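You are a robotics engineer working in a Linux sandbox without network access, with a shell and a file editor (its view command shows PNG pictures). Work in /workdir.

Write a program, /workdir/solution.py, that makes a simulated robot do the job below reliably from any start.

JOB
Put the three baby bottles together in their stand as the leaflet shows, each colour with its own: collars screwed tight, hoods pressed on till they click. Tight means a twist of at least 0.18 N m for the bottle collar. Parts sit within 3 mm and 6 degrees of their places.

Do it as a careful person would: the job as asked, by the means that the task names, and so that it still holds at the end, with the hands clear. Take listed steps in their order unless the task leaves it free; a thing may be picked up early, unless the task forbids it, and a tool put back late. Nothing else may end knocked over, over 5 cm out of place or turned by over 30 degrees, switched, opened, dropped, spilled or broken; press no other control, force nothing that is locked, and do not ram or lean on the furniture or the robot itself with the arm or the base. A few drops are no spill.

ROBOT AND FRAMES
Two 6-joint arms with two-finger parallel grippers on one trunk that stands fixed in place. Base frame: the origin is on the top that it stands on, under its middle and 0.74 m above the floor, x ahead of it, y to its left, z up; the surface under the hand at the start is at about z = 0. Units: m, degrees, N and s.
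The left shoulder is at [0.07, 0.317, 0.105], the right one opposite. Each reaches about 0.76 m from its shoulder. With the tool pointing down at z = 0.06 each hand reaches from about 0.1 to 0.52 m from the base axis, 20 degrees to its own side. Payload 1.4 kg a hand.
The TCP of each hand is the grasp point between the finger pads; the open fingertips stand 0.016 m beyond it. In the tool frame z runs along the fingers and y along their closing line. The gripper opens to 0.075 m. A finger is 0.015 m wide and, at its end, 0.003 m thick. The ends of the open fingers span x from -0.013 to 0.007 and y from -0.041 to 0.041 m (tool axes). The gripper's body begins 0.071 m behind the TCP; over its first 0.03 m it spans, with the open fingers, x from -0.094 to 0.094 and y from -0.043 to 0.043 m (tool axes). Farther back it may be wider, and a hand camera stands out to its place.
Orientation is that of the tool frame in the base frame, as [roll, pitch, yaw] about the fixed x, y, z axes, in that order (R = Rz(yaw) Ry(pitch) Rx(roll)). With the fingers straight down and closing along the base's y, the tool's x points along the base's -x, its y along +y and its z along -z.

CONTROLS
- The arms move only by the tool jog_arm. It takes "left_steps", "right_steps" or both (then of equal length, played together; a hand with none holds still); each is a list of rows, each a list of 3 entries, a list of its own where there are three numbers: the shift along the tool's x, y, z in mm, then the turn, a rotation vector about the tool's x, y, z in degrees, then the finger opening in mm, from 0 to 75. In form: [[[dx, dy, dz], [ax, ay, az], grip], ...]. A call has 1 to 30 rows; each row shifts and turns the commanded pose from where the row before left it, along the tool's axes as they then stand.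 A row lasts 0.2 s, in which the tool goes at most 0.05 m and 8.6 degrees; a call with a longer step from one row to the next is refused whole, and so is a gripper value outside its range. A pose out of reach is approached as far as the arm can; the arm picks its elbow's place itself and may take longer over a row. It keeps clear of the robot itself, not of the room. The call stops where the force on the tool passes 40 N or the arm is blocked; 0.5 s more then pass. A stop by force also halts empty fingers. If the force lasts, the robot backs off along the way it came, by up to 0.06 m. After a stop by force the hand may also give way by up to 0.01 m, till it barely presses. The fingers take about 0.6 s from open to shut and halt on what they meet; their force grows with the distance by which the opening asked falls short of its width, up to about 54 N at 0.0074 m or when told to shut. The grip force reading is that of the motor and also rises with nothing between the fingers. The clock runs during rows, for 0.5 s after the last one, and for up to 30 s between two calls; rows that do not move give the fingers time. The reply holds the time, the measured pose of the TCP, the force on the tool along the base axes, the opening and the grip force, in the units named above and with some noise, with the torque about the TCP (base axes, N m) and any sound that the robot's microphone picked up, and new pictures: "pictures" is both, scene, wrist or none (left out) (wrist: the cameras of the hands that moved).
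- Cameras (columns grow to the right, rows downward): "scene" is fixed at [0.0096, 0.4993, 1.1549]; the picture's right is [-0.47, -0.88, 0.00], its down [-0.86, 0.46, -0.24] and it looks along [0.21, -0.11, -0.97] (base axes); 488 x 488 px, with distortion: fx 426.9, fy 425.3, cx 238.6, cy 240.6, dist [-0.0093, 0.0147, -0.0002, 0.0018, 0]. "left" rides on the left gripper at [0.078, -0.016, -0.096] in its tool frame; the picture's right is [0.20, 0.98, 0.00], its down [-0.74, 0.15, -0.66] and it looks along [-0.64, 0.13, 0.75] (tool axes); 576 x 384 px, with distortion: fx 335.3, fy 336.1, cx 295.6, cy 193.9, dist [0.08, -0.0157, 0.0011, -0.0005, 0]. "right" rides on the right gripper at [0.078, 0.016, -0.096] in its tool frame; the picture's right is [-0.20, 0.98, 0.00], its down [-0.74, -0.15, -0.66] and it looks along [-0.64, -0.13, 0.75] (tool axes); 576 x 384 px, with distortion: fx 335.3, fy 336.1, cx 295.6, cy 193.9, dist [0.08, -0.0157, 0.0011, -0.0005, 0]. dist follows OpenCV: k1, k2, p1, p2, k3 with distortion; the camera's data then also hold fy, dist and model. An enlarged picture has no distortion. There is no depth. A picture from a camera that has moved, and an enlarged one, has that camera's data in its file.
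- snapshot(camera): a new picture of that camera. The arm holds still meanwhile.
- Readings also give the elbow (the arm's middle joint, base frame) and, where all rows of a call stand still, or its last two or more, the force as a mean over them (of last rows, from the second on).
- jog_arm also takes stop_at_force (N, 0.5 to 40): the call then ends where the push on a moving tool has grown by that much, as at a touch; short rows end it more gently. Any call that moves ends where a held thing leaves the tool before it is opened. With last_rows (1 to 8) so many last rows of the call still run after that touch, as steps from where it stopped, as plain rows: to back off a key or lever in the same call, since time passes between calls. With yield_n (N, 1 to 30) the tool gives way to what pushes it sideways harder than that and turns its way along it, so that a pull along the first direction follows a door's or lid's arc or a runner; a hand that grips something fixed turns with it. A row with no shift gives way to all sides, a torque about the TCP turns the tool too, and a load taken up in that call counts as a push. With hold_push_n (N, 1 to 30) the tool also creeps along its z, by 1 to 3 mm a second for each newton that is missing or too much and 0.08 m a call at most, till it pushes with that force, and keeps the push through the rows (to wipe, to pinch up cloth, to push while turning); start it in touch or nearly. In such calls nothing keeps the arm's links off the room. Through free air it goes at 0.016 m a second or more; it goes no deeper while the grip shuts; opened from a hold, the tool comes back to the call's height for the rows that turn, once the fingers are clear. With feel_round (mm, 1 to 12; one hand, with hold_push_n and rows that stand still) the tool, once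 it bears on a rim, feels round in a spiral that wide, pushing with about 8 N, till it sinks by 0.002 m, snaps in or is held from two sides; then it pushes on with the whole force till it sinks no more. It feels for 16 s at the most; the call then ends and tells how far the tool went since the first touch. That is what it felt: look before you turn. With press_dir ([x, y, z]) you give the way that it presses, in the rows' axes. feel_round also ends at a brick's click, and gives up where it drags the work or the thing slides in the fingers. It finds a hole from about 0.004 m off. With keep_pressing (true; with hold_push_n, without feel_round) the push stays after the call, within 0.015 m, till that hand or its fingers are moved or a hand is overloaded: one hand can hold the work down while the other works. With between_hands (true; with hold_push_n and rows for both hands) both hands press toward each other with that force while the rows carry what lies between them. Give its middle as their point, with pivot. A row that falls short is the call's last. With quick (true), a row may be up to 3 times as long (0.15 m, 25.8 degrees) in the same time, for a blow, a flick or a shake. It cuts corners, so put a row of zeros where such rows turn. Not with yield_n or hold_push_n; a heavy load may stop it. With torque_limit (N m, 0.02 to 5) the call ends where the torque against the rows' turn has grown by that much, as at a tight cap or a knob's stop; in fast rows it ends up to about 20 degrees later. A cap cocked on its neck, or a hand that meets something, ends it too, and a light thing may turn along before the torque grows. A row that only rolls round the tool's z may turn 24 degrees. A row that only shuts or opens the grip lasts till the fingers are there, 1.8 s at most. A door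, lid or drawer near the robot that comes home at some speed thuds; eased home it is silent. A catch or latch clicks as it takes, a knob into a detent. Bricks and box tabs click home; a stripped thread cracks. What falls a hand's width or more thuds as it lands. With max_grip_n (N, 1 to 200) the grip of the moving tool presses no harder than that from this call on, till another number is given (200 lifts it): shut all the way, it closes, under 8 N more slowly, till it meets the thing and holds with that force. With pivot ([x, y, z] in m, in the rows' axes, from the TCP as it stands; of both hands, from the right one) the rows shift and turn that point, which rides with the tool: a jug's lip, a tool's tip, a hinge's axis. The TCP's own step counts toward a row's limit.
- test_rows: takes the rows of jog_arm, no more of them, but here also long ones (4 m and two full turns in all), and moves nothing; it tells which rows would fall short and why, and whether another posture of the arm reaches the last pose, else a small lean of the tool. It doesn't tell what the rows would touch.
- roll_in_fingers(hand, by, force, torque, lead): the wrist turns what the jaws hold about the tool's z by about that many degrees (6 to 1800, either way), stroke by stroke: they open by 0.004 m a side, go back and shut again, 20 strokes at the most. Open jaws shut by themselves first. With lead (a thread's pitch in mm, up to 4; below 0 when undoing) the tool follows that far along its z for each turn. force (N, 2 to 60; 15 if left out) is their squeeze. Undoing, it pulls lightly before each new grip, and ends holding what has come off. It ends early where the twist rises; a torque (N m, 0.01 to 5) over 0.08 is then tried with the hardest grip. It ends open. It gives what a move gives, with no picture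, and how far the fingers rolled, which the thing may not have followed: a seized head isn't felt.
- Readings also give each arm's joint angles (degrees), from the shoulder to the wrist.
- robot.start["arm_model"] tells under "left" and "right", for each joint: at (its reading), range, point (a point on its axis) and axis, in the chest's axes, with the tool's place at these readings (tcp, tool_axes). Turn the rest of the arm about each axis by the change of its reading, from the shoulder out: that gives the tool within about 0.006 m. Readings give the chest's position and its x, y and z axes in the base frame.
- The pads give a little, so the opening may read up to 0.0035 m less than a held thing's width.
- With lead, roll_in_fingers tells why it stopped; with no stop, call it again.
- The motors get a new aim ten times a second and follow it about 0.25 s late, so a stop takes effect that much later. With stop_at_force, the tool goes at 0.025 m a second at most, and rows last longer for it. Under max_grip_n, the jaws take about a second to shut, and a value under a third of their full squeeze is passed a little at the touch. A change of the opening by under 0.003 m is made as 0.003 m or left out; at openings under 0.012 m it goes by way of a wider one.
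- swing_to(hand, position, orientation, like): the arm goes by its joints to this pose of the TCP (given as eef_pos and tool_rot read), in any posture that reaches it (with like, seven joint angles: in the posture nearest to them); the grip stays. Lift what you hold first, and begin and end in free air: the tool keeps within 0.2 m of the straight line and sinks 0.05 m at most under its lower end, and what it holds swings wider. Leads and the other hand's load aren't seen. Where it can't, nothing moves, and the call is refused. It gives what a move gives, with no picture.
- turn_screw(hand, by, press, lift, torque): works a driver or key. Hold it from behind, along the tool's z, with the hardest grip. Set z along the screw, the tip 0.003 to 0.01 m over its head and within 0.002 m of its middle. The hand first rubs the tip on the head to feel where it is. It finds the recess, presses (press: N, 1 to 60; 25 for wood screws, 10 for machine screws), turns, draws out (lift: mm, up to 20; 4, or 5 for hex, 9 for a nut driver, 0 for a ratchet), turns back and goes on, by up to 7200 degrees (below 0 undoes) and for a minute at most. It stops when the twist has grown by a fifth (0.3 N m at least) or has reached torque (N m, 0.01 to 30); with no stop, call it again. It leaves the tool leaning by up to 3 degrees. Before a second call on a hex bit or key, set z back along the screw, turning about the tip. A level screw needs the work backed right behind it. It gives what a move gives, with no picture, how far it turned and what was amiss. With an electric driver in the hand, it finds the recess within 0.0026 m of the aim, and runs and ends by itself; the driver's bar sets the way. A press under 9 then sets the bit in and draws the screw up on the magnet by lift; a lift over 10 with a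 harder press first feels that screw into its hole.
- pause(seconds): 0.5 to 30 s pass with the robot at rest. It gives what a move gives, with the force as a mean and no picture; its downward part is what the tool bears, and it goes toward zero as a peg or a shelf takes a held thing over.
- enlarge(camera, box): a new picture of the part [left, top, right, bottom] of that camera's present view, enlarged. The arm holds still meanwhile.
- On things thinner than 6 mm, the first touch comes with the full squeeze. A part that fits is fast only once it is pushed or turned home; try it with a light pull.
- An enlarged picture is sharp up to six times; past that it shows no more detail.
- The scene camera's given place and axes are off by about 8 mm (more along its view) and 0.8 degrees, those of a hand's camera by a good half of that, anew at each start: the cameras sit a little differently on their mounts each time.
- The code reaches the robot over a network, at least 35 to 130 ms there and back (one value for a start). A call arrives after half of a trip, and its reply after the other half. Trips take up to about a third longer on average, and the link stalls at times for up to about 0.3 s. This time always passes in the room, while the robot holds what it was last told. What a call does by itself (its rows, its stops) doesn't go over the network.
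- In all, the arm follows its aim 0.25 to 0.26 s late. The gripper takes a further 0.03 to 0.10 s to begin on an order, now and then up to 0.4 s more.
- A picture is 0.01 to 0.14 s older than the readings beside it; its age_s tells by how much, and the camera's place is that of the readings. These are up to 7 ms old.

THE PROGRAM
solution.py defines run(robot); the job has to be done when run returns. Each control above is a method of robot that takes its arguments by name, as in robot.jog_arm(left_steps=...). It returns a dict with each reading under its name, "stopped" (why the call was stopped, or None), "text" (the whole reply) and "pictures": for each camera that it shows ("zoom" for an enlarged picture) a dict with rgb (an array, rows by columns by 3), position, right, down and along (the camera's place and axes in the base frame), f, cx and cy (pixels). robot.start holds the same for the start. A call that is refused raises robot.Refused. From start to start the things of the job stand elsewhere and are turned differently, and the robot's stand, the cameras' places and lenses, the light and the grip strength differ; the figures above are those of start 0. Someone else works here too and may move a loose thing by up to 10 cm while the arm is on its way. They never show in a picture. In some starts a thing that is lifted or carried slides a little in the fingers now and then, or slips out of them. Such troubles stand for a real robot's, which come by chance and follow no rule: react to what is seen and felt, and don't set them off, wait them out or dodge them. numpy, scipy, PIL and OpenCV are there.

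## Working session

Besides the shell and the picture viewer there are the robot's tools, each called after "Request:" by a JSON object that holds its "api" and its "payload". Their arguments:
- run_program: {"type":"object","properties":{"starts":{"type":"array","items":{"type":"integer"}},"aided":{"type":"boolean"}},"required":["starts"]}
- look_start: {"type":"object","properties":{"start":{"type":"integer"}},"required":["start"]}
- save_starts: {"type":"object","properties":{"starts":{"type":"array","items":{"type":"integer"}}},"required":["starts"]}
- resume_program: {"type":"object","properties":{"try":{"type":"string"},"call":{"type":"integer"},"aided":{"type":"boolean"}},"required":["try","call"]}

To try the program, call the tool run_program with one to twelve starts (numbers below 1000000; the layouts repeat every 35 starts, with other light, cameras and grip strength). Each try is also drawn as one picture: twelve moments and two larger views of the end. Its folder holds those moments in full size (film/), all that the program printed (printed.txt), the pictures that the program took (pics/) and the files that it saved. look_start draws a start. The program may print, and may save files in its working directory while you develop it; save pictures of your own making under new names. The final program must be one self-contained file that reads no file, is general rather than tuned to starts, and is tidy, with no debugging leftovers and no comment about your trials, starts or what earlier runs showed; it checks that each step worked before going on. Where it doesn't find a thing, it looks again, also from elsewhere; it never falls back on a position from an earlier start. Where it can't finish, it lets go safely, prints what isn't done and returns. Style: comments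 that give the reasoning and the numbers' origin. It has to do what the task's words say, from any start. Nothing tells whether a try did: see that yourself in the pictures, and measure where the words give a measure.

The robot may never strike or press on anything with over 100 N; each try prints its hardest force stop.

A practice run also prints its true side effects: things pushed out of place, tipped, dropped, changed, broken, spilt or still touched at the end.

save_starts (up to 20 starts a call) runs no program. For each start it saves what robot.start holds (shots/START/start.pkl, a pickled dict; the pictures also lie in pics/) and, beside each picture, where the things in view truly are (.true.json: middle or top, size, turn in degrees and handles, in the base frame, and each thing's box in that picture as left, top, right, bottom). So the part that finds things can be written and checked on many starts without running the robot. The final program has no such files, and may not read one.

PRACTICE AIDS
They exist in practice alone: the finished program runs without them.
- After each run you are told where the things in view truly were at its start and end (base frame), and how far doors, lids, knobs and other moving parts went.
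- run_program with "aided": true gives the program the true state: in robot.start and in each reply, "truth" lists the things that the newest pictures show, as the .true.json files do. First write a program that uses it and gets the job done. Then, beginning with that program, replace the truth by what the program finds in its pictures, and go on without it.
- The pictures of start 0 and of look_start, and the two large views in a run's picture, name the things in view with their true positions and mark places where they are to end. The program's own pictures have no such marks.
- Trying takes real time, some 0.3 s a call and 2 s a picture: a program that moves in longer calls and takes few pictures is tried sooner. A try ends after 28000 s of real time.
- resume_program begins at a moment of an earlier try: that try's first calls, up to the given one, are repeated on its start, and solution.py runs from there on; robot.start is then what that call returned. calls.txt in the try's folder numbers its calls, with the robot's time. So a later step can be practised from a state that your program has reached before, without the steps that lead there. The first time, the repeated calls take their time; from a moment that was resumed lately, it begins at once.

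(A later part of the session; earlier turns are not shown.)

```bash
cd /workdir; cat dev/vis0.py; cat dev/truths.py; cat dev/mont.py
```

```text
from base import *
import json
def unit(v): return v/np.linalg.norm(v,axis=-1,keepdims=True)
def frame(a):
    x=unit(np.cross([0,1.,0] if abs(a[1])<.9 else [1.,0,0],a)); return np.column_stack([x,np.cross(a,x),a])
def ramp(x,a,b): return np.clip((x-a)/(b-a),0,1)
def chroma(rgb):
    L=np.log(np.maximum(rgb,0)+4); return L[...,0]-L[...,1],L[...,2]-L[...,1]
def wood_of(ims):
    h=0
    for im in ims:
        im=cv2.GaussianBlur(im.astype(np.float32),(0,0),1.5); u,v=chroma(im); m=(im[...,1]>50)&(u>.08)&(u<.45)&(v<-.24)&(v>-.7)
        h=h+np.histogram2d(u[m],v[m],bins=200,range=[[0,1],[-1,0]])[0]
    h=cv2.GaussianBlur(h,(0,0),4); i,j=np.unravel_index(h.argmax(),h.shape); return np.array([i/200+.0025,j/200-1+.0025])
def wt(rgb,wood):
    u,v=chroma(rgb); u=u-wood[0]; v=v-wood[1]; return -.87*u-.48*v,.48*u-.87*v
def likeness(rgb,wood,col):
    w,t=wt(rgb,wood)
    if col=='green': return ramp(w-.6*np.maximum(t,0),.1,.5)*ramp(t,-.6,-.45)
    if col=='pink': return ramp(-w,.08,.38)
    if col=='yellow': return ramp(t,.2,.7)*ramp(w,.03,.15)
    if col=='blue': return ramp(-t,.38,.6)*ramp(w,0,.05)*ramp(-w,-.45,-.3)
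    if col=='beige': return ramp(w,.012,.04)*ramp(t,-.22,-.08)*ramp(-t,-.35,-.22)*ramp(-w,-.2,-.12)
class View:
    def __init__(s,pic,wood):
        im=pic['rgb']; s.f,s.c=pic['f'],np.array([pic['cx'],pic['cy']]); s.wood=wood
        if 'dist' in pic:
            K=np.array([[s.f,0,s.c[0]],[0,pic['fy'],s.c[1]],[0,0,1]]); K2=K.copy(); K2[1,1]=s.f
            im=cv2.remap(im,*cv2.initUndistortRectifyMap(K,np.array(pic['dist'],float),None,K2,im.shape[1::-1],cv2.CV_32FC1),cv2.INTER_CUBIC,borderMode=cv2.BORDER_REPLICATE)
        s.raw=im; s.im=cv2.GaussianBlur(im.astype(np.float32),(0,0),.7)
        s.p=np.array(pic['position']); s.R=Rot.from_matrix(np.array([pic['right'],pic['down'],pic['along']]).T).as_matrix()
    def px(s,X): return X[...,:2]/X[...,2:]*s.f+s.c
    def ray(s,u): return np.concatenate([(u-s.c)/s.f,np.ones(u.shape[:-1]+(1,))],-1)
    def sample(s,u):
        u=u.astype(np.float32); return cv2.remap(s.im,u[...,0],u[...,1],cv2.INTER_LINEAR,borderMode=cv2.BORDER_REPLICATE)
def loadpic(path):
    p=json.load(open(path[:-4]+'.json')); p['rgb']=cv2.imread(path)[...,::-1].copy(); return p
class Shape:
    def __init__(s,prof,col,mid,lines=()):
        P=np.array(prof,float)/1000-[0,mid/1000]; s.seg=np.c_[P[:-1],P[1:]]; s.col=col; s.lines=[(r/1000,(h-mid)/1000) for r,h in lines]; s.P=P
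    def cast(s,o,d):
        r0,h0,r1,h1=s.seg.T[:,:,None]; flat=np.abs(h1-h0)<1e-9
        k=(r1-r0)/np.where(flat,1,h1-h0); e=r0+k*(o[2]-h0); dx,dy,dz=d.T
        A=dx*dx+dy*dy-(k*dz)**2; B=o[0]*dx+o[1]*dy-e*k*dz; C=o[0]**2+o[1]**2-e*e
        with np.errstate(all='ignore'):
            q=np.sqrt(B*B-A*C); T=np.stack([(-B-q)/A,(-B+q)/A]); h=o[2]+T*dz
            T=np.where(((h-h0)*(h-h1)<=0)&(T>0)&~flat,T,np.inf).min(0)
            t=(h0-o[2])/dz; r=np.hypot(o[0]+t*dx,o[1]+t*dy)
            T=np.where(flat&((r-r0)*(r-r1)<=0)&(t>0),t,T)
        i=T.argmin(0); t=T[i,np.arange(len(d))]; X=o+np.where(np.isfinite(t),t,0)[:,None]*d
        g=s.seg[i]; n=unit(np.c_[unit(X[:,:2]+1e-12)*(g[:,3:4]-g[:,1:2]),g[:,0]-g[:,2]]); n*=-np.sign((n*d).sum(1))[:,None]
        return t,n
    def edges(s,view,c,a,gap=4):
        F=frame(a); o=-F.T@c; scale=view.f/np.linalg.norm(c); step=max(gap/scale,.0015); X=[];T=[];K=[];ID=[]
        for j,(r,h) in enumerate(list(s.P)+s.lines):
            if r<=0: continue
            f=np.linspace(0,2*np.pi,int(max(8,6.28*r/step)),endpoint=False); co,si=np.cos(f),np.sin(f)
            X.append(np.c_[r*co,r*si,h+0*f]); T.append(np.c_[-si,co,0*f]); K.append(np.full(len(f),j>=len(s.P))); ID.append(np.c_[j+0*f,j+0*f,0*f])
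        for j,(r0,h0,r1,h1) in enumerate(s.seg):
            if h0==h1: continue
            x=(r0+(r1-r0)/(h1-h0)*(o[2]-h0))/max(np.hypot(*o[:2]),1e-9)
            if abs(x)<1:
                n=int(np.hypot(r1-r0,h1-h0)/step)+1; t=(np.arange(n)+.5)/n
                for f in np.arctan2(o[1],o[0])+np.arccos(x)*np.array([1,-1]):
                    p0=np.array([r0*np.cos(f),r0*np.sin(f),h0]); p1=np.array([r1*np.cos(f),r1*np.sin(f),h1])
                    X.append(p0+t[:,None]*(p1-p0)); T.append(np.tile(unit(p1-p0),(n,1))); K.append(np.zeros(n,bool)); ID.append(np.c_[j+0*t,j+1+0*t,t])
        X=np.concatenate(X); T=np.concatenate(T); line=np.concatenate(K); ID=np.concatenate(ID)
        Y=X@F.T+c; Tc=T@F.T; ok=Y[:,2]>.01; Y[~ok,2]=1; u=view.px(Y); t=Tc[:,:2]-Y[:,:2]/Y[:,2:]*Tc[:,2:]; ln=np.linalg.norm(t,axis=1)
        n=np.c_[t[:,1],-t[:,0]]/np.maximum(ln,1e-9)[:,None]; H,W=view.im.shape[:2]
        ok&=(ln>.25)&(u>3).all(1)&(u<[W-4,H-4]).all(1)
        X,Y,u,n,ln,line,ID=X[ok],Y[ok],u[ok],n[ok],ln[ok],line[ok],ID[ok]
        e=max(.3,.00012*scale); N=len(u)
        tt,nn=s.cast(o,view.ray(np.r_[u-e*n,u+e*n])@F); ta,tb=tt[:N],tt[N:]; ha,hb=np.isfinite(ta),np.isfinite(tb)
        flip=~ha&hb; n[flip]*=-1
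        near=np.minimum(ta,tb)>Y[:,2]-.004
        rim=(ha!=hb)&near&~line
        crease=ha&hb&near&~line&(np.minimum(ta,tb)<Y[:,2]+.004)&((nn[:N]*nn[N:]).sum(1)<.8)
        line=line&~ha&~hb
        k=rim|crease|line
        return dict(Y=Y[k],X=X[k],u=u[k],n=n[k],w=np.minimum(ln[k],1),kind=(crease*1+line*2)[k],id=ID[k],F=F)
def search(view,E,col,L):
    d=np.arange(-L-3,L+3.01,.5); u,n=E['u'],E['n']; t=np.c_[-n[:,1],n[:,0]]
    U=u[:,None]+d[:,None]*n[:,None]
    I=(view.sample(U)+view.sample(U+t[:,None])+view.sample(U-t[:,None]))/3
    P=likeness(I,view.wood,col)
    G=np.linalg.norm(I[:,7:-5]-I[:,5:-7],axis=2)/(I[:,6:-6].mean(2)+25)
    G0=np.linalg.norm(I[:,7:-5]-I[:,5:-7],axis=2)
    Pa,Pb=P[:,1:-11],P[:,11:-1]; kind=E['kind'][:,None]
    rim=np.clip(Pa-Pb,0,1)*(np.minimum(G,.25)/.25*.7+.3*np.minimum(G,1))
    if col=='beige': rim=(.25+.75*Pa)*(1-.8*Pb)*np.minimum(G*4,1)*.9+.1*np.minimum(G,1)*Pa
    cre=.5*np.minimum(Pa,Pb)*np.minimum(G*2.5,1)
    w,tt=wt(I,view.wood); X={'green':w,'pink':-w,'yellow':.6*tt+.4*w}.get(col,w)
    lin=np.clip(8*(X[:,6:-6]-np.maximum(X[:,1:-11],X[:,11:-1])),0,1)*.7; LG=X[:,6:-6]
    S=np.where(kind==0,rim,np.where(kind==1,cre,lin)); Q=np.where(kind==2,LG,G0); d=d[6:-6]
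    peak=np.zeros(S.shape,bool); peak[:,1:-1]=(Q[:,1:-1]>=Q[:,2:])&(Q[:,1:-1]>Q[:,:-2])
    S=S*peak
    i=np.clip((S*np.exp(-.5*(d/(.8*L))**2)).argmax(1),1,len(d)-2); r=np.arange(len(i))
    a,b,c=Q[r,i-1],Q[r,i],Q[r,i+1]
    return d[i]+.25*np.clip((a-c)/np.minimum(a-2*b+c,-1e-9),-1,1),S[r,i]
def jac(view,E,c):
    Y,n=E['Y'],E['n']; g=np.c_[n,-(n*Y[:,:2]).sum(1)/Y[:,2]]*view.f/Y[:,2:]
    return np.c_[g,np.cross(Y-c,g)@E['F'][:,:2]]
def fit(view,sh,c,a,col=None,spans=(10,8,6,4,3,2.5),sp=.02,sa=.2,a0=None):
    col=col or sh.col; c0=c.copy(); a0=a.copy() if a0 is None else a0
    for L in spans:
        E=sh.edges(view,c,a)
        if len(E['u'])<12: return None
        d,s=search(view,E,col,L); J=jac(view,E,c); F=E['F']; x=np.zeros(5)
        pr=np.r_[c0-c,np.cross(a,a0)@F[:,:2]]; Wp=np.diag([sp**-2]*3+[sa**-2]*2)
        for sig in (L/2,L/3,L/4,L/5):
            w=E['w']*np.minimum(s*2,1)/(1+((d-J@x)/sig)**2)**2
            H=J.T@(J*w[:,None])/sig**2/4; x=np.linalg.solve(H+Wp,J.T@(w*d)/sig**2/4+Wp@pr)
        c=c+x[:3]; a=ex(F[:,:2]@x[3:])@a
    r=d-J@x; rim=E['kind']==0; good=(np.abs(r)<1.2)&(s>.15)
    return dict(c=c,a=a,H=H,F=F,E=E,r=r,s=s,w=w,score=(E['w']*good)[rim].sum()/max(E['w'][rim].sum(),1),n=good.sum())
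def draw(view,f,im=None,z=1):
    im=cv2.resize(view.raw[...,::-1],None,fx=z,fy=z,interpolation=cv2.INTER_CUBIC) if im is None else im
    E=f['E']
    for u,k,r,s in zip(E['u'],E['kind'],f['r'],f['s']):
        g=abs(r)<1.2 and s>.15
        cv2.circle(im,tuple(np.round((u+.5)*z-.5).astype(int).tolist()),1 if z>1 else 0,((255,255,255) if k==0 else (255,255,0)) if g else (0,0,255),-1)
    return im
SH=dict(
 bottle=Shape([(26,55),(26,82)],None,55,[(25.7,19),(25.7,31),(25.7,43)]),
 vent=Shape([(0,0),(4.5,0),(4.5,47),(15,67),(15,72),(18.5,72),(18.5,79),(8.5,79),(8.5,83),(0,83)],'beige' and 'blue',41.5),
 teat=Shape([(0,0),(18.5,0),(18.5,2.5),(14,2.5),(13.5,12),(5,23),(6,28),(5.8,34),(3,37),(0,37)],'beige',18.5),
 collar=Shape([(20,0),(26,0),(26,18),(22.5,18),(22.5,25),(21,27),(14,27),(14,24),(20,24),(20,0)],None,13.5),
 hood=Shape([(0,0),(26,0),(26,41),(20,47),(0,47)],None,23.5),
 ring=Shape([(27,8),(30.5,8),(30.5,31),(27,31),(27,8)],None,20))
SH=dict(
 bottle=Shape([(26,54.7),(26,82.6)],None,55,[(25.75,15.4),(25.75,27.8),(25.75,40.2)]),
 vent=Shape([(0,0),(3,0),(4,1),(4,47.3),(15,66.8),(15,71),(18.4,71),(18.4,79.3),(8.6,79.3),(8.6,83),(0,83)],'blue',41.5),
 teat=Shape([(0,0),(18.5,0),(18.5,2.5),(13.8,2.5),(13.8,10.2),(12.9,13),(6.4,20.6),(5.2,24),(6.2,31.5),(5.6,33.8),(3,36.6),(0,37)],'beige',18.5),
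 collar=Shape([(20,0),(25.4,0),(26.1,1.2),(26.1,18.8),(25.5,19.4),(22.3,19.4),(22.5,25.7),(21.6,26.7),(14.5,26.7),(14.5,24.7),(20,24.7),(20,0)],None,13.5),
 hood=Shape([(0,0),(25.8,0),(25.8,40.7),(19.8,46.6),(0,46.6)],None,23.5),
 ring=Shape([(26.5,8),(31,8),(31,31),(27.7,31),(26.5,29.4),(26.5,8)],None,20))
Z=np.array([0,0,1.])
def render(view,sh,c,a,n=36):
    F=frame(a); R=np.hypot(*sh.P.T).max()*1.15*view.f/c[2]*np.linalg.norm(c)/c[2]; u0=view.px(c)
    g=np.linspace(-R,R,n); U=np.stack(np.meshgrid(g,g),-1)+u0
    t,_=sh.cast(-F.T@c,view.ray(U.reshape(-1,2))@F); return U,np.isfinite(t).reshape(n,n)
def agree(view,sh,f,col):
    U,m=render(view,sh,f['c'],f['a']); H,W=view.im.shape[:2]; ins=(U>0).all(2)&(U<[W-1,H-1]).all(2)
    P=likeness(view.sample(U),view.wood,col); k=np.ones((3,3),np.uint8); ring=(cv2.dilate(m.astype(np.uint8),k,iterations=3)>0)&~(cv2.dilate(m.astype(np.uint8),k)>0)
    return (P*(m&ins)).sum()/max(m.sum(),1),(P*(ring&ins)).sum()/max((ring&ins).sum(),1)
def detect(view):
    out=[]; sm=cv2.GaussianBlur(view.im,(0,0),1.2)
    for col in('green','pink','yellow','blue','beige'):
        m=(likeness(sm if col!='beige' else cv2.GaussianBlur(sm,(0,0),1.5),view.wood,col)>.55)&(sm.max(2)>(30 if col!='beige' else 70))
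        m=cv2.morphologyEx(m.astype(np.uint8),cv2.MORPH_OPEN,np.ones((3,3) if col!='beige' else (7,7)))
        n,lab,st,cen=cv2.connectedComponentsWithStats(m)
        for i in range(1,n):
            if st[i,4]<120: continue
            r=view.ray(st[i,:2]+st[i,2:4]/2-.5); rw=view.R@r
            if rw[2]>-.3: continue
            H=[]
            lie=[rz(x)@ry(1.45)@Z for x in rad(np.arange(0,360,30))]
            if col=='blue': H=[('vent',.018,a,.008) for a in lie]+[('vent',.05,Z,.015)]
            elif col=='beige': H=[('teat',.024,Z,-.004)]
            else: H=[('hood',.03,Z,0),('collar',.02,Z,0),('ring',.02,Z,0),('bottle',.062,Z,.0136)]+[('bottle',.026,a,.0136) for a in lie[::2]]
            best=None
            for k,z,a,off in H:
                t=(z+off*a[2]-view.p[2])/rw[2]; ac=view.R.T@a; c=r*t-off*ac
                U,mm=render(view,SH[k],c,ac,24); area=mm.sum()*(U[0,1,0]-U[0,0,0])**2
                if not .4<st[i,4]/area<1.9: continue
                if k=='vent': c=c+np.r_[(cen[i]-U[mm].mean(0))*c[2]/view.f,0]
                f=fit(view,SH[k],c,ac,col,spans=(10,8,6,4,3,2.5),sp=.03,sa=.25)
                if not f: continue
                f['in'],f['out']=agree(view,SH[k],f,col); f['q']=f['score']*f['in']*(1-f['out']); f['k']=k; f['col']=col
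                if best is None or f['q']>best['q']: best=f
            if best and best['q']>.25: out.append(best)
    return out
import json, glob, pickle, numpy as np
def truth(s):
    out=[]
    for c in ('scene','left','right'):
        for t in json.load(open(f'/workdir/shots/{s}/pics/000_{c}.true.json'))['things']:
            if not any(o['name']==t['name'] and o['centre']==t['centre'] for o in out): out.append(t)
    return out
if __name__=='__main__':
  for s in range(35):
    T=truth(s); st=pickle.load(open(f'shots/{s}/start.pkl','rb'))
    print('==',s,len(T),'L',st['left_eef_pos'],st['left_tool_rot'],'R',st['right_eef_pos'],'cam',st['pictures']['scene']['position'],st['pictures']['scene']['f'],st['pictures']['scene']['rgb'].shape, st['pictures']['left']['f'],st['pictures']['left']['rgb'].shape, st['chest position'])
    for n in ('bottle stand','baby bottle','bottle vent','bottle teat','bottle collar','teat hood'):
        print('   ',n.split()[-1],' '.join(f"({t['centre'][0]:.2f},{t['centre'][1]:.2f},{t['centre'][2]:.3f} y{t['yaw']:.0f} t{t['tilt']})" for t in T if t['name']==n), set(tuple(t['size']) for t in T if t['name']==n) if s<3 else '')
import sys, cv2, numpy as np
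def mont(files, out, cols=3, scale=1.0, labels=None):
    ims=[cv2.imread(f) if isinstance(f,str) else f for f in files]
    ims=[cv2.resize(i,None,fx=scale,fy=scale,interpolation=cv2.INTER_CUBIC if scale>1 else cv2.INTER_AREA) for i in ims]
    h=max(i.shape[0] for i in ims); w=max(i.shape[1] for i in ims)
    rows=(len(ims)+cols-1)//cols
    M=np.zeros((rows*h,cols*w,3),np.uint8)
    for k,i in enumerate(ims):
        r,c=divmod(k,cols); M[r*h:r*h+i.shape[0],c*w:c*w+i.shape[1]]=i
        lab = labels[k] if labels else (files[k][-34:] if isinstance(files[k],str) else '')
        cv2.putText(M,lab,(c*w+3,r*h+12),0,0.4,(0,255,255),1)
    cv2.imwrite(out,M)
if __name__=='__main__':
    mont(sys.argv[4:],sys.argv[1],int(sys.argv[2]),float(sys.argv[3]))
```

View /workdir/start0/pics/000_scene.png

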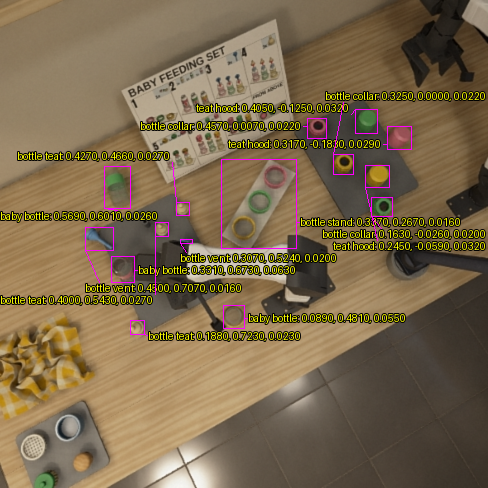

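```bash
cd /workdir; ls runs; ls runs/*/pics | head -60; python3 dev/truths.py | cut -c1-200 | head -120
```

```text
003_start0
004_start1
005_start1
006_start1
006_start2
006_start30
007_start1
runs/003_start0/pics:
000_left.json
000_left.png
000_right.json
000_right.png
000_scene.json
000_scene.png
001_zoom.json
001_zoom.png
002_zoom.json
002_zoom.png
003_zoom.json
003_zoom.png
004_zoom.json
004_zoom.png
005_zoom.json
005_zoom.png
006_zoom.json
006_zoom.png
007_zoom.json
007_zoom.png

runs/004_start1/pics:
000_left.json
000_left.png
000_right.json
000_right.png
000_scene.json
000_scene.png
008_right.json
008_right.png
008_scene.json
008_scene.png
009_right.json
009_right.png
010_scene.json
010_scene.png
011_zoom.json
011_zoom.png

runs/005_start1/pics:
000_left.json
000_left.png
000_right.json
000_right.png
000_scene.json
000_scene.png
007_left.json
007_left.png
013_left.json
013_left.png
019_left.json
019_left.png
025_left.json
025_left.png
031_left.json
031_left.png
038_left.json
038_left.png
046_left.json
== 0 16 L [0.1572, 0.537, 0.13] [-179.8, -0.6, -179.4] R [0.399, -0.2968, 0.131] cam [0.0096 0.4993 1.1549] 426.9 (488, 488, 3) 335.3 (384, 576, 3) [-0.0001, 0.0001, 0.105]
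    stand (0.34,0.27,0.016 y121 t0) {(0.27, 0.09, 0.031)}
    bottle (0.33,0.67,0.063 y135 t0) (0.57,0.60,0.026 y82 t90) (0.09,0.48,0.055 y-1 t0) {(0.052, 0.052, 0.11)}
    vent (0.24,0.51,0.020 y-145 t78) (0.31,0.52,0.020 y27 t78) (0.45,0.71,0.016 y119 t85) {(0.037, 0.037, 0.083)}
    teat (0.19,0.72,0.023 y-23 t14) (0.43,0.47,0.027 y158 t0) (0.40,0.54,0.027 y-141 t0) {(0.037, 0.037, 0.037)}
    collar (0.46,0.01,0.022 y-13 t0) (0.16,-0.03,0.020 y31 t17) (0.33,0.00,0.022 y-107 t0) {(0.052, 0.052, 0.027)}
    hood (0.32,-0.18,0.029 y140 t13) (0.41,-0.12,0.032 y-81 t0) (0.24,-0.06,0.032 y-102 t0) {(0.052, 0.052, 0.047)}
== 1 16 L [0.3991, 0.2967, 0.1297] [-179.6, 0.4, -179.6] R [0.3993, -0.2974, 0.1302] cam [-0.3104 -0.9562  0.3569] 448.9 (488, 488, 3) 335.3 (384, 576, 3) [-0.0001, -0.0001, 0.105]
    stand (0.31,-0.22,0.016 y-153 t0) {(0.27, 0.09, 0.031)}
    bottle (0.46,0.18,0.063 y14 t0) (0.21,0.28,0.026 y4 t90) {(0.052, 0.052, 0.11)}
    vent (0.33,-0.04,0.017 y-119 t72) (0.47,0.01,0.020 y-56 t78) {(0.037, 0.037, 0.083)}
    teat (0.20,0.14,0.023 y79 t18) (0.39,0.02,0.027 y151 t0) (0.53,-0.00,0.027 y-52 t0) {(0.037, 0.037, 0.037)}
    collar (0.48,-0.43,0.022 y-71 t0) (0.28,-0.57,0.022 y8 t0) (0.40,-0.43,0.021 y-10 t18) {(0.052, 0.052, 0.027)}
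    hood (0.38,-0.65,0.032 y25 t0) (0.45,-0.54,0.032 y101 t0) (0.18,-0.66,0.028 y166 t10) {(0.052, 0.052, 0.047)}
== 2 16 L [0.3998, 0.2967, 0.1187] [-179.6, 0.4, -179.5] R [0.3994, -0.2968, 0.1308] cam [-0.252   1.47    0.3888] 658.9 (488, 488, 3) 335.3 (384, 576, 3) [-0.0, 0.0001, 0.1051]
    stand (0.37,0.23,0.016 y-72 t0) {(0.27, 0.09, 0.031)}
    bottle (0.31,0.73,0.026 y2 t90) (0.56,0.49,0.026 y93 t90) (0.08,0.55,0.026 y-82 t90) {(0.052, 0.052, 0.11)}
    vent (0.11,0.43,0.012 y172 t78) (0.40,0.60,0.020 y-7 t78) (0.29,0.45,0.020 y163 t78) {(0.037, 0.037, 0.083)}
    teat (0.19,0.47,0.027 y-59 t0) (0.37,0.45,0.027 y28 t0) (0.46,0.42,0.027 y-118 t0) {(0.037, 0.037, 0.037)}
    collar (0.46,-0.04,0.022 y-46 t0) (0.31,-0.23,0.019 y-67 t12) {(0.052, 0.052, 0.027)}
    hood (0.32,-0.05,0.032 y-173 t0) (0.33,0.02,0.032 y86 t0) (0.18,-0.17,0.032 y163 t0) {(0.052, 0.052, 0.047)}
== 3 16 L [0.3999, 0.2964, 0.1155] [-179.6, 0.6, -179.5] R [0.3976, -0.297, 0.1298] cam [-1.2813  1.8392  0.7347] 658.9 (488, 488, 3) 335.3 (384, 576, 3) [0.0001, 0.0001, 0.105]
    stand (0.36,0.31,0.016 y-13 t0) 
    bottle (0.41,0.64,0.063 y19 t0) (0.49,0.65,0.063 y-92 t0) (0.07,0.46,0.055 y178 t0) 
    vent (0.22,0.48,0.016 y-101 t85) (0.56,0.59,0.017 y-142 t72) (0.45,0.78,0.012 y-147 t78) 
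    teat (0.20,0.67,0.023 y18 t15) (0.33,0.72,0.024 y109 t21) (0.45,0.50,0.027 y-115 t0) 
    collar (0.52,0.06,0.022 y92 t0) (0.22,0.06,0.021 y26 t2) (0.42,0.04,0.022 y-160 t0) 
    hood (0.34,-0.17,0.029 y89 t13) (0.41,-0.17,0.030 y1 t16) (0.24,-0.18,0.028 y41 t11) 
== 4 16 L [0.3995, 0.2963, 0.1303] [-179.3, 0.6, -179.5] R [0.397, -0.2971, 0.1312] cam [-0.0579  0.0991  1.5136] 504.8 (488, 488, 3) 335.3 (384, 576, 3) [-0.0001, 0.0001, 0.1049]
    stand (0.31,0.23,0.016 y19 t0) 
    bottle (0.62,0.56,0.026 y98 t90) (0.35,0.79,0.026 y-173 t90) (0.25,0.79,0.026 y-8 t90) 
    vent (0.20,0.61,0.017 y90 t72) (0.30,0.57,0.020 y9 t78) (0.51,0.47,0.016 y38 t85) 
    teat (0.11,0.50,0.019 y-24 t0) (0.43,0.68,0.027 y124 t0) (0.41,0.62,0.027 y-90 t0) 
    collar (0.49,0.07,0.020 y41 t16) (0.21,0.02,0.020 y-127 t15) (0.38,-0.05,0.022 y113 t0) 
    hood (0.47,-0.18,0.030 y60 t16) (0.35,-0.15,0.032 y25 t0) (0.25,-0.16,0.030 y89 t16) 
== 5 16 L [0.3995, 0.297, 0.1302] [-179.6, 0.4, -179.4] R [0.1573, -0.5371, 0.1308] cam [-0.2384  0.586   0.5631] 391.0 (488, 488, 3) 335.3 (384, 576, 3) [-0.0001, -0.0002, 0.105]
    stand (0.42,-0.29,0.016 y-37 t0) 
    bottle (0.40,0.11,0.063 y78 t0) (0.51,-0.02,0.063 y-125 t0) (0.31,0.11,0.063 y120 t0) 
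    vent (0.19,0.13,0.012 y-157 t78) (0.55,0.25,0.012 y-85 t78) (0.41,0.20,0.017 y2 t72) 
    teat (0.17,-0.02,0.019 y136 t0) (0.34,0.02,0.027 y35 t0) (0.43,0.02,0.027 y-90 t0) 
    collar (0.55,-0.50,0.019 y-1 t12) (0.20,-0.61,0.019 y88 t12) (0.40,-0.66,0.022 y-2 t0) 
    hood (0.36,-0.58,0.032 y-167 t0) (0.45,-0.57,0.032 y3 t0) (0.20,-0.45,0.028 y82 t10) 
== 6 16 L [0.1573, 0.5367, 0.1305] [-179.7, -0.5, -179.4] R [0.3993, -0.297, 0.131] cam [-0.1474 -0.3181  0.8613] 524.0 (488, 488, 3) 335.3 (384, 576, 3) [0.0, -0.0001, 0.105]
    stand (0.36,0.16,0.016 y-15 t0) 
    bottle (0.31,0.60,0.063 y172 t0) (0.43,0.56,0.063 y-180 t0) (0.22,0.63,0.063 y13 t0) 
    vent (0.14,0.44,0.016 y-39 t85) (0.32,0.48,0.020 y79 t78) (0.44,0.38,0.017 y167 t72) 
    teat (0.22,0.52,0.027 y-142 t0) (0.29,0.40,0.027 y-121 t0) (0.55,0.49,0.019 y38 t0) 
    collar (0.36,-0.01,0.022 y-61 t0) (0.24,0.03,0.022 y24 t0) (0.50,-0.06,0.019 y-103 t12) 
    hood (0.30,-0.19,0.032 y-6 t0) (0.46,-0.18,0.032 y-51 t0) (0.17,-0.14,0.032 y-175 t0) 
== 7 16 L [0.1572, 0.5365, 0.13] [-179.8, -0.6, -179.4] R [0.3996, -0.2972, 0.1305] cam [ 0.058  -0.3167  1.0313] 485.1 (488, 488, 3) 335.3 (384, 576, 3) [-0.0001, -0.0001, 0.1047]
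    stand (0.31,0.23,0.016 y113 t0) 
    bottle (0.33,0.60,0.063 y26 t0) (0.45,0.74,0.026 y179 t90) (0.10,0.53,0.055 y23 t0) 
    vent (0.21,0.53,0.016 y-19 t85) (0.41,0.53,0.022 y-7 t81) (0.53,0.53,0.016 y63 t85) 
    teat (0.20,0.46,0.023 y100 t16) (0.41,0.58,0.027 y-93 t0) (0.32,0.43,0.027 y82 t0) 
    collar (0.54,-0.21,0.018 y-167 t11) (0.23,0.01,0.022 y161 t0) (0.40,-0.22,0.020 y54 t15) 
    hood (0.35,0.04,0.030 y-149 t18) (0.42,-0.10,0.032 y126 t0) (0.15,-0.08,0.024 y-127 t0) 
== 8 16 L [0.1575, 0.5372, 0.1297] [-179.9, -0.6, -179.3] R [0.399, -0.2969, 0.1311] cam [-0.4556 -0.5032  0.4634] 334.9 (488, 488, 3) 335.3 (384, 576, 3) [-0.0001, -0.0001, 0.105]
    stand (0.39,0.20,0.016 y-125 t0) 
    bottle (0.40,0.63,0.063 y106 t0) (0.50,0.62,0.063 y125 t0) (0.12,0.51,0.026 y92 t90) 
    vent (0.18,0.44,0.012 y27 t78) (0.35,0.51,0.020 y-171 t78) (0.46,0.53,0.020 y-7 t78) 
    teat (0.06,0.56,0.019 y-73 t0) (0.39,0.40,0.022 y-168 t14) (0.47,0.40,0.024 y-18 t20) 
    collar (0.34,-0.11,0.022 y-13 t0) (0.23,-0.02,0.022 y-48 t0) (0.36,0.01,0.022 y-109 t0) 
    hood (0.41,-0.13,0.032 y-174 t0) (0.55,-0.15,0.030 y-63 t16) (0.24,-0.13,0.032 y-69 t0) 
== 9 16 L [0.3994, 0.2966, 0.114] [-179.4, 0.4, -179.5] R [0.3996, -0.2968, 0.1307] cam [-0.2458 -0.2052  1.4529] 539.4 (488, 488, 3) 335.3 (384, 576, 3) [0.0001, -0.0001, 0.105]
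    stand (0.42,-0.15,0.016 y85 t0) 
    bottle (0.39,0.23,0.063 y-40 t0) (0.50,0.28,0.063 y132 t0) (0.22,0.38,0.026 y178 t90) 
    vent (0.19,0.07,0.017 y118 t72) (0.34,0.12,0.020 y58 t78) (0.48,0.17,0.020 y110 t78) 
    teat (0.29,0.31,0.023 y79 t17) (0.34,0.04,0.024 y-81 t22) (0.49,0.07,0.027 y-52 t0) 
    collar (0.49,-0.34,0.022 y-134 t0) (0.17,-0.39,0.014 y-116 t0) (0.35,-0.37,0.022 y30 t0) 
    hood (0.33,-0.49,0.032 y-169 t0) (0.39,-0.58,0.029 y-83 t12) (0.26,-0.36,0.032 y-87 t0) 
== 10 16 L [0.3996, 0.2968, 0.1307] [-179.6, 0.5, -179.6] R [0.3996, -0.2971, 0.131] cam [ 0.0735 -0.2955  1.1032] 429.8 (488, 488, 3) 335.3 (384, 576, 3) [0.0, -0.0001, 0.1048]
    stand (0.38,-0.03,0.016 y-121 t0) 
    bottle (0.40,0.36,0.063 y-155 t0) (0.52,0.41,0.063 y53 t0) (0.30,0.36,0.063 y-175 t0) 
    vent (0.17,0.32,0.012 y7 t78) (0.37,0.44,0.012 y94 t78) (0.44,0.25,0.020 y-91 t78) 
    teat (0.21,0.21,0.024 y124 t23) (0.55,0.33,0.023 y133 t18) (0.36,0.23,0.027 y170 t0) 
    collar (0.45,-0.25,0.022 y-99 t0) (0.27,-0.36,0.022 y-65 t0) (0.48,-0.34,0.022 y113 t0) 
    hood (0.39,-0.44,0.032 y-48 t0) (0.53,-0.42,0.032 y-27 t0) (0.30,-0.47,0.032 y64 t0) 
== 11 16 L [0.3999, 0.2978, 0.1317] [179.9, 0.6, -179.5] R [0.3998, -0.2963, 0.131] cam [-0.4427 -0.6955  0.4866] 379.8 (488, 488, 3) 335.3 (384, 576, 3) [0.0002, -0.0001, 0.1049]
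    stand (0.35,-0.03,0.016 y65 t0) 
    bottle (0.32,0.39,0.063 y102 t0) (0.45,0.33,0.063 y-166 t0) (0.26,0.18,0.063 y80 t0) 
    vent (0.38,0.27,0.050 y-90 t0) (0.51,0.26,0.020 y15 t78) 
    teat (0.43,0.21,0.027 y-175 t0) (0.55,0.36,0.023 y-17 t16) 
    collar (0.38,-0.29,0.022 y-19 t0) (0.21,-0.35,0.022 y-116 t0) (0.38,-0.37,0.022 y37 t0) 
    hood (0.38,-0.48,0.030 y2 t18) (0.47,-0.34,0.032 y-83 t0) (0.28,-0.45,0.032 y-136 t0) 
== 12 16 L [0.1572, 0.5365, 0.1302] [-179.7, -0.7, -179.4] R [0.3993, -0.297, 0.1308] cam [-0.1765 -0.5538  0.5165] 479.1 (488, 488, 3) 335.3 (384, 576, 3) [-0.0003, -0.0001, 0.1051]
    stand (0.35,0.29,0.016 y158 t0) 
    bottle (0.34,0.79,0.026 y-174 t90) (0.62,0.71,0.026 y-84 t90) (0.26,0.70,0.063 y-62 t0) 
    vent (0.18,0.69,0.012 y-19 t78) (0.49,0.45,0.017 y133 t72) (0.42,0.71,0.016 y-17 t85) 
    teat (0.24,0.48,0.027 y-62 t0) (0.33,0.55,0.027 y-100 t0) (0.54,0.58,0.024 y-74 t25) 
    collar (0.41,-0.17,0.022 y95 t0) (0.23,0.00,0.022 y-173 t0) (0.34,-0.05,0.022 y119 t0) 
    hood (0.31,-0.18,0.032 y-91 t0) (0.20,-0.10,0.028 y58 t11) 
== 13 16 L [0.3996, 0.2967, 0.1299] [-179.6, 0.4, -179.6] R [0.3992, -0.2963, 0.1308] cam [-0.5546 -0.5237  0.4832] 345.7 (488, 488, 3) 335.3 (384, 576, 3) [0.0, 0.0001, 0.105]
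    stand (0.26,0.27,0.016 y158 t0) 
    bottle (0.28,0.79,0.026 y178 t90) (0.42,0.59,0.063 y-80 t0) (0.16,0.69,0.063 y-60 t0) 
    vent (0.10,0.51,0.017 y108 t72) 
    teat (0.01,0.53,0.019 y-7 t0) (0.34,0.52,0.027 y-27 t0) 
    collar (0.38,0.07,0.019 y9 t14) (0.16,0.06,0.022 y4 t0) (0.28,0.03,0.022 y83 t0) 
    hood (0.36,-0.14,0.032 y111 t0) (0.37,-0.01,0.032 y168 t0) (0.10,-0.10,0.032 y49 t0) 
== 14 16 L [0.3997, 0.2965, 0.1301] [-179.6, 0.5, -179.5] R [0.3992, -0.2968, 0.1304] cam [-0.2743 -0.9721  0.5648] 473.2 (488, 488, 3) 335.3 (384, 576, 3) [0.0001, -0.0001, 0.1049]
    stand (0.40,-0.23,0.016 y-39 t0) 
    bottle (0.42,0.28,0.026 y-4 t90) (0.51,0.15,0.063 y78 t0) (0.30,0.13,0.063 y-146 t0) 
    vent (0.10,0.13,0.012 y-26 t78) (0.43,0.11,0.020 y151 t78) (0.49,0.23,0.017 y31 t72) 
    teat (0.40,-0.05,0.023 y167 t16) (0.48,-0.03,0.027 y-87 t0) 
    collar (0.46,-0.61,0.022 y30 t0) (0.15,-0.65,0.014 y-19 t0) (0.38,-0.52,0.022 y56 t0) 
    hood (0.49,-0.44,0.032 y118 t0) (0.33,-0.68,0.028 y-165 t11) (0.27,-0.57,0.032 y77 t0) 
== 15 16 L [0.1592, 0.5363, 0.1299] [-179.8, -0.6, -179.3] R [0.3994, -0.2973, 0.1308] cam [-0.3019  1.7461  0.6647] 658.9 (488, 488, 3) 335.3 (384, 576, 3) [-0.0, -0.0002, 0.105]
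    stand (0.32,0.11,0.016 y165 t0) 
    bottle (0.49,0.56,0.063 y-166 t0) (0.48,0.48,0.063 y156 t0) (0.10,0.57,0.026 y72 t90) 
    vent (0.23,0.63,0.016 y-150 t85) (0.34,0.51,0.020 y-11 t78) (0.26,0.49,0.020 y40 t78) 
    teat (0.18,0.39,0.023 y22 t17) (0.29,0.38,0.027 y-64 t0) (0.37,0.38,0.027 y-174 t0) 
    collar (0.22,-0.13,0.022 y-125 t0) (0.32,-0.12,0.022 y70 t0) 
    hood (0.33,-0.24,0.032 y136 t0) (0.45,-0.18,0.032 y-71 t0) (0.15,-0.25,0.028 y-64 t11) 
== 16 16 L [0.3994, 0.2963, 0.1312] [-179.5, 0.4, -179.6] R [0.3995, -0.2966, 0.1307] cam [-0.0839 -0.0009  0.6238] 235.1 (488, 488, 3) 335.3 (384, 576, 3) [0.0, 0.0001, 0.105]
    stand (0.38,-0.10,0.016 y13 t0) 
    bottle (0.37,0.39,0.063 y-89 t0) (0.46,0.39,0.063 y-30 t0) (0.16,0.18,0.055 y127 t0) 
    vent (0.39,0.29,0.020 y6 t78) (0.38,0.45,0.016 y-134 t85) 
    teat (0.28,0.36,0.027 y-43 t0) (0.44,0.16,0.019 y-153 t0) (0.52,0.31,0.027 y90 t0) 
    collar (0.45,-0.29,0.022 y-114 t0) (0.30,-0.33,0.022 y177 t0) (0.48,-0.48,0.019 y54 t12) 
    hood (0.33,-0.47,0.030 y28 t16) (0.47,-0.38,0.032 y-171 t0) (0.20,-0.44,0.029 y23 t14) 
== 17 16 L [0.3992, 0.2961, 0.1338] [-179.4, 0.4, -179.5] R [0.3991, -0.2968, 0.1309] cam [-0.6427  2.0879  0.7578] 658.9 (488, 488, 3) 335.3 (384, 576, 3) [-0.0001, 0.0001, 0.1049]
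```

```bash
cd /workdir; python3 dev/mont.py v/a.png 2 1.3 runs/003_start0/pics/00[1-4]_zoom.png; python3 dev/truths.py | cut -c1-140 | grep -v '^==' | tail -108 | grep -E 'stand'
```

```text
    stand (0.35,0.17,0.016 y-180 t0) 
    stand (0.33,0.06,0.016 y25 t0) 
    stand (0.39,0.19,0.016 y-165 t0) 
    stand (0.37,0.23,0.016 y109 t0) 
    stand (0.33,0.21,0.016 y166 t0) 
    stand (0.32,0.16,0.016 y-140 t0) 
    stand (0.38,0.16,0.016 y94 t0) 
    stand (0.30,0.12,0.016 y29 t0) 
    stand (0.32,-0.09,0.016 y27 t0) 
    stand (0.33,-0.01,0.016 y39 t0) 
    stand (0.33,-0.14,0.016 y-20 t0) 
    stand (0.28,0.20,0.016 y-174 t0) 
    stand (0.38,0.04,0.016 y-4 t0) 
    stand (0.42,0.16,0.016 y54 t0) 
    stand (0.30,-0.04,0.016 y123 t0) 
    stand (0.41,0.25,0.016 y50 t0) 
    stand (0.42,-0.26,0.016 y-113 t0) 
    stand (0.35,0.16,0.016 y125 t0) 
```

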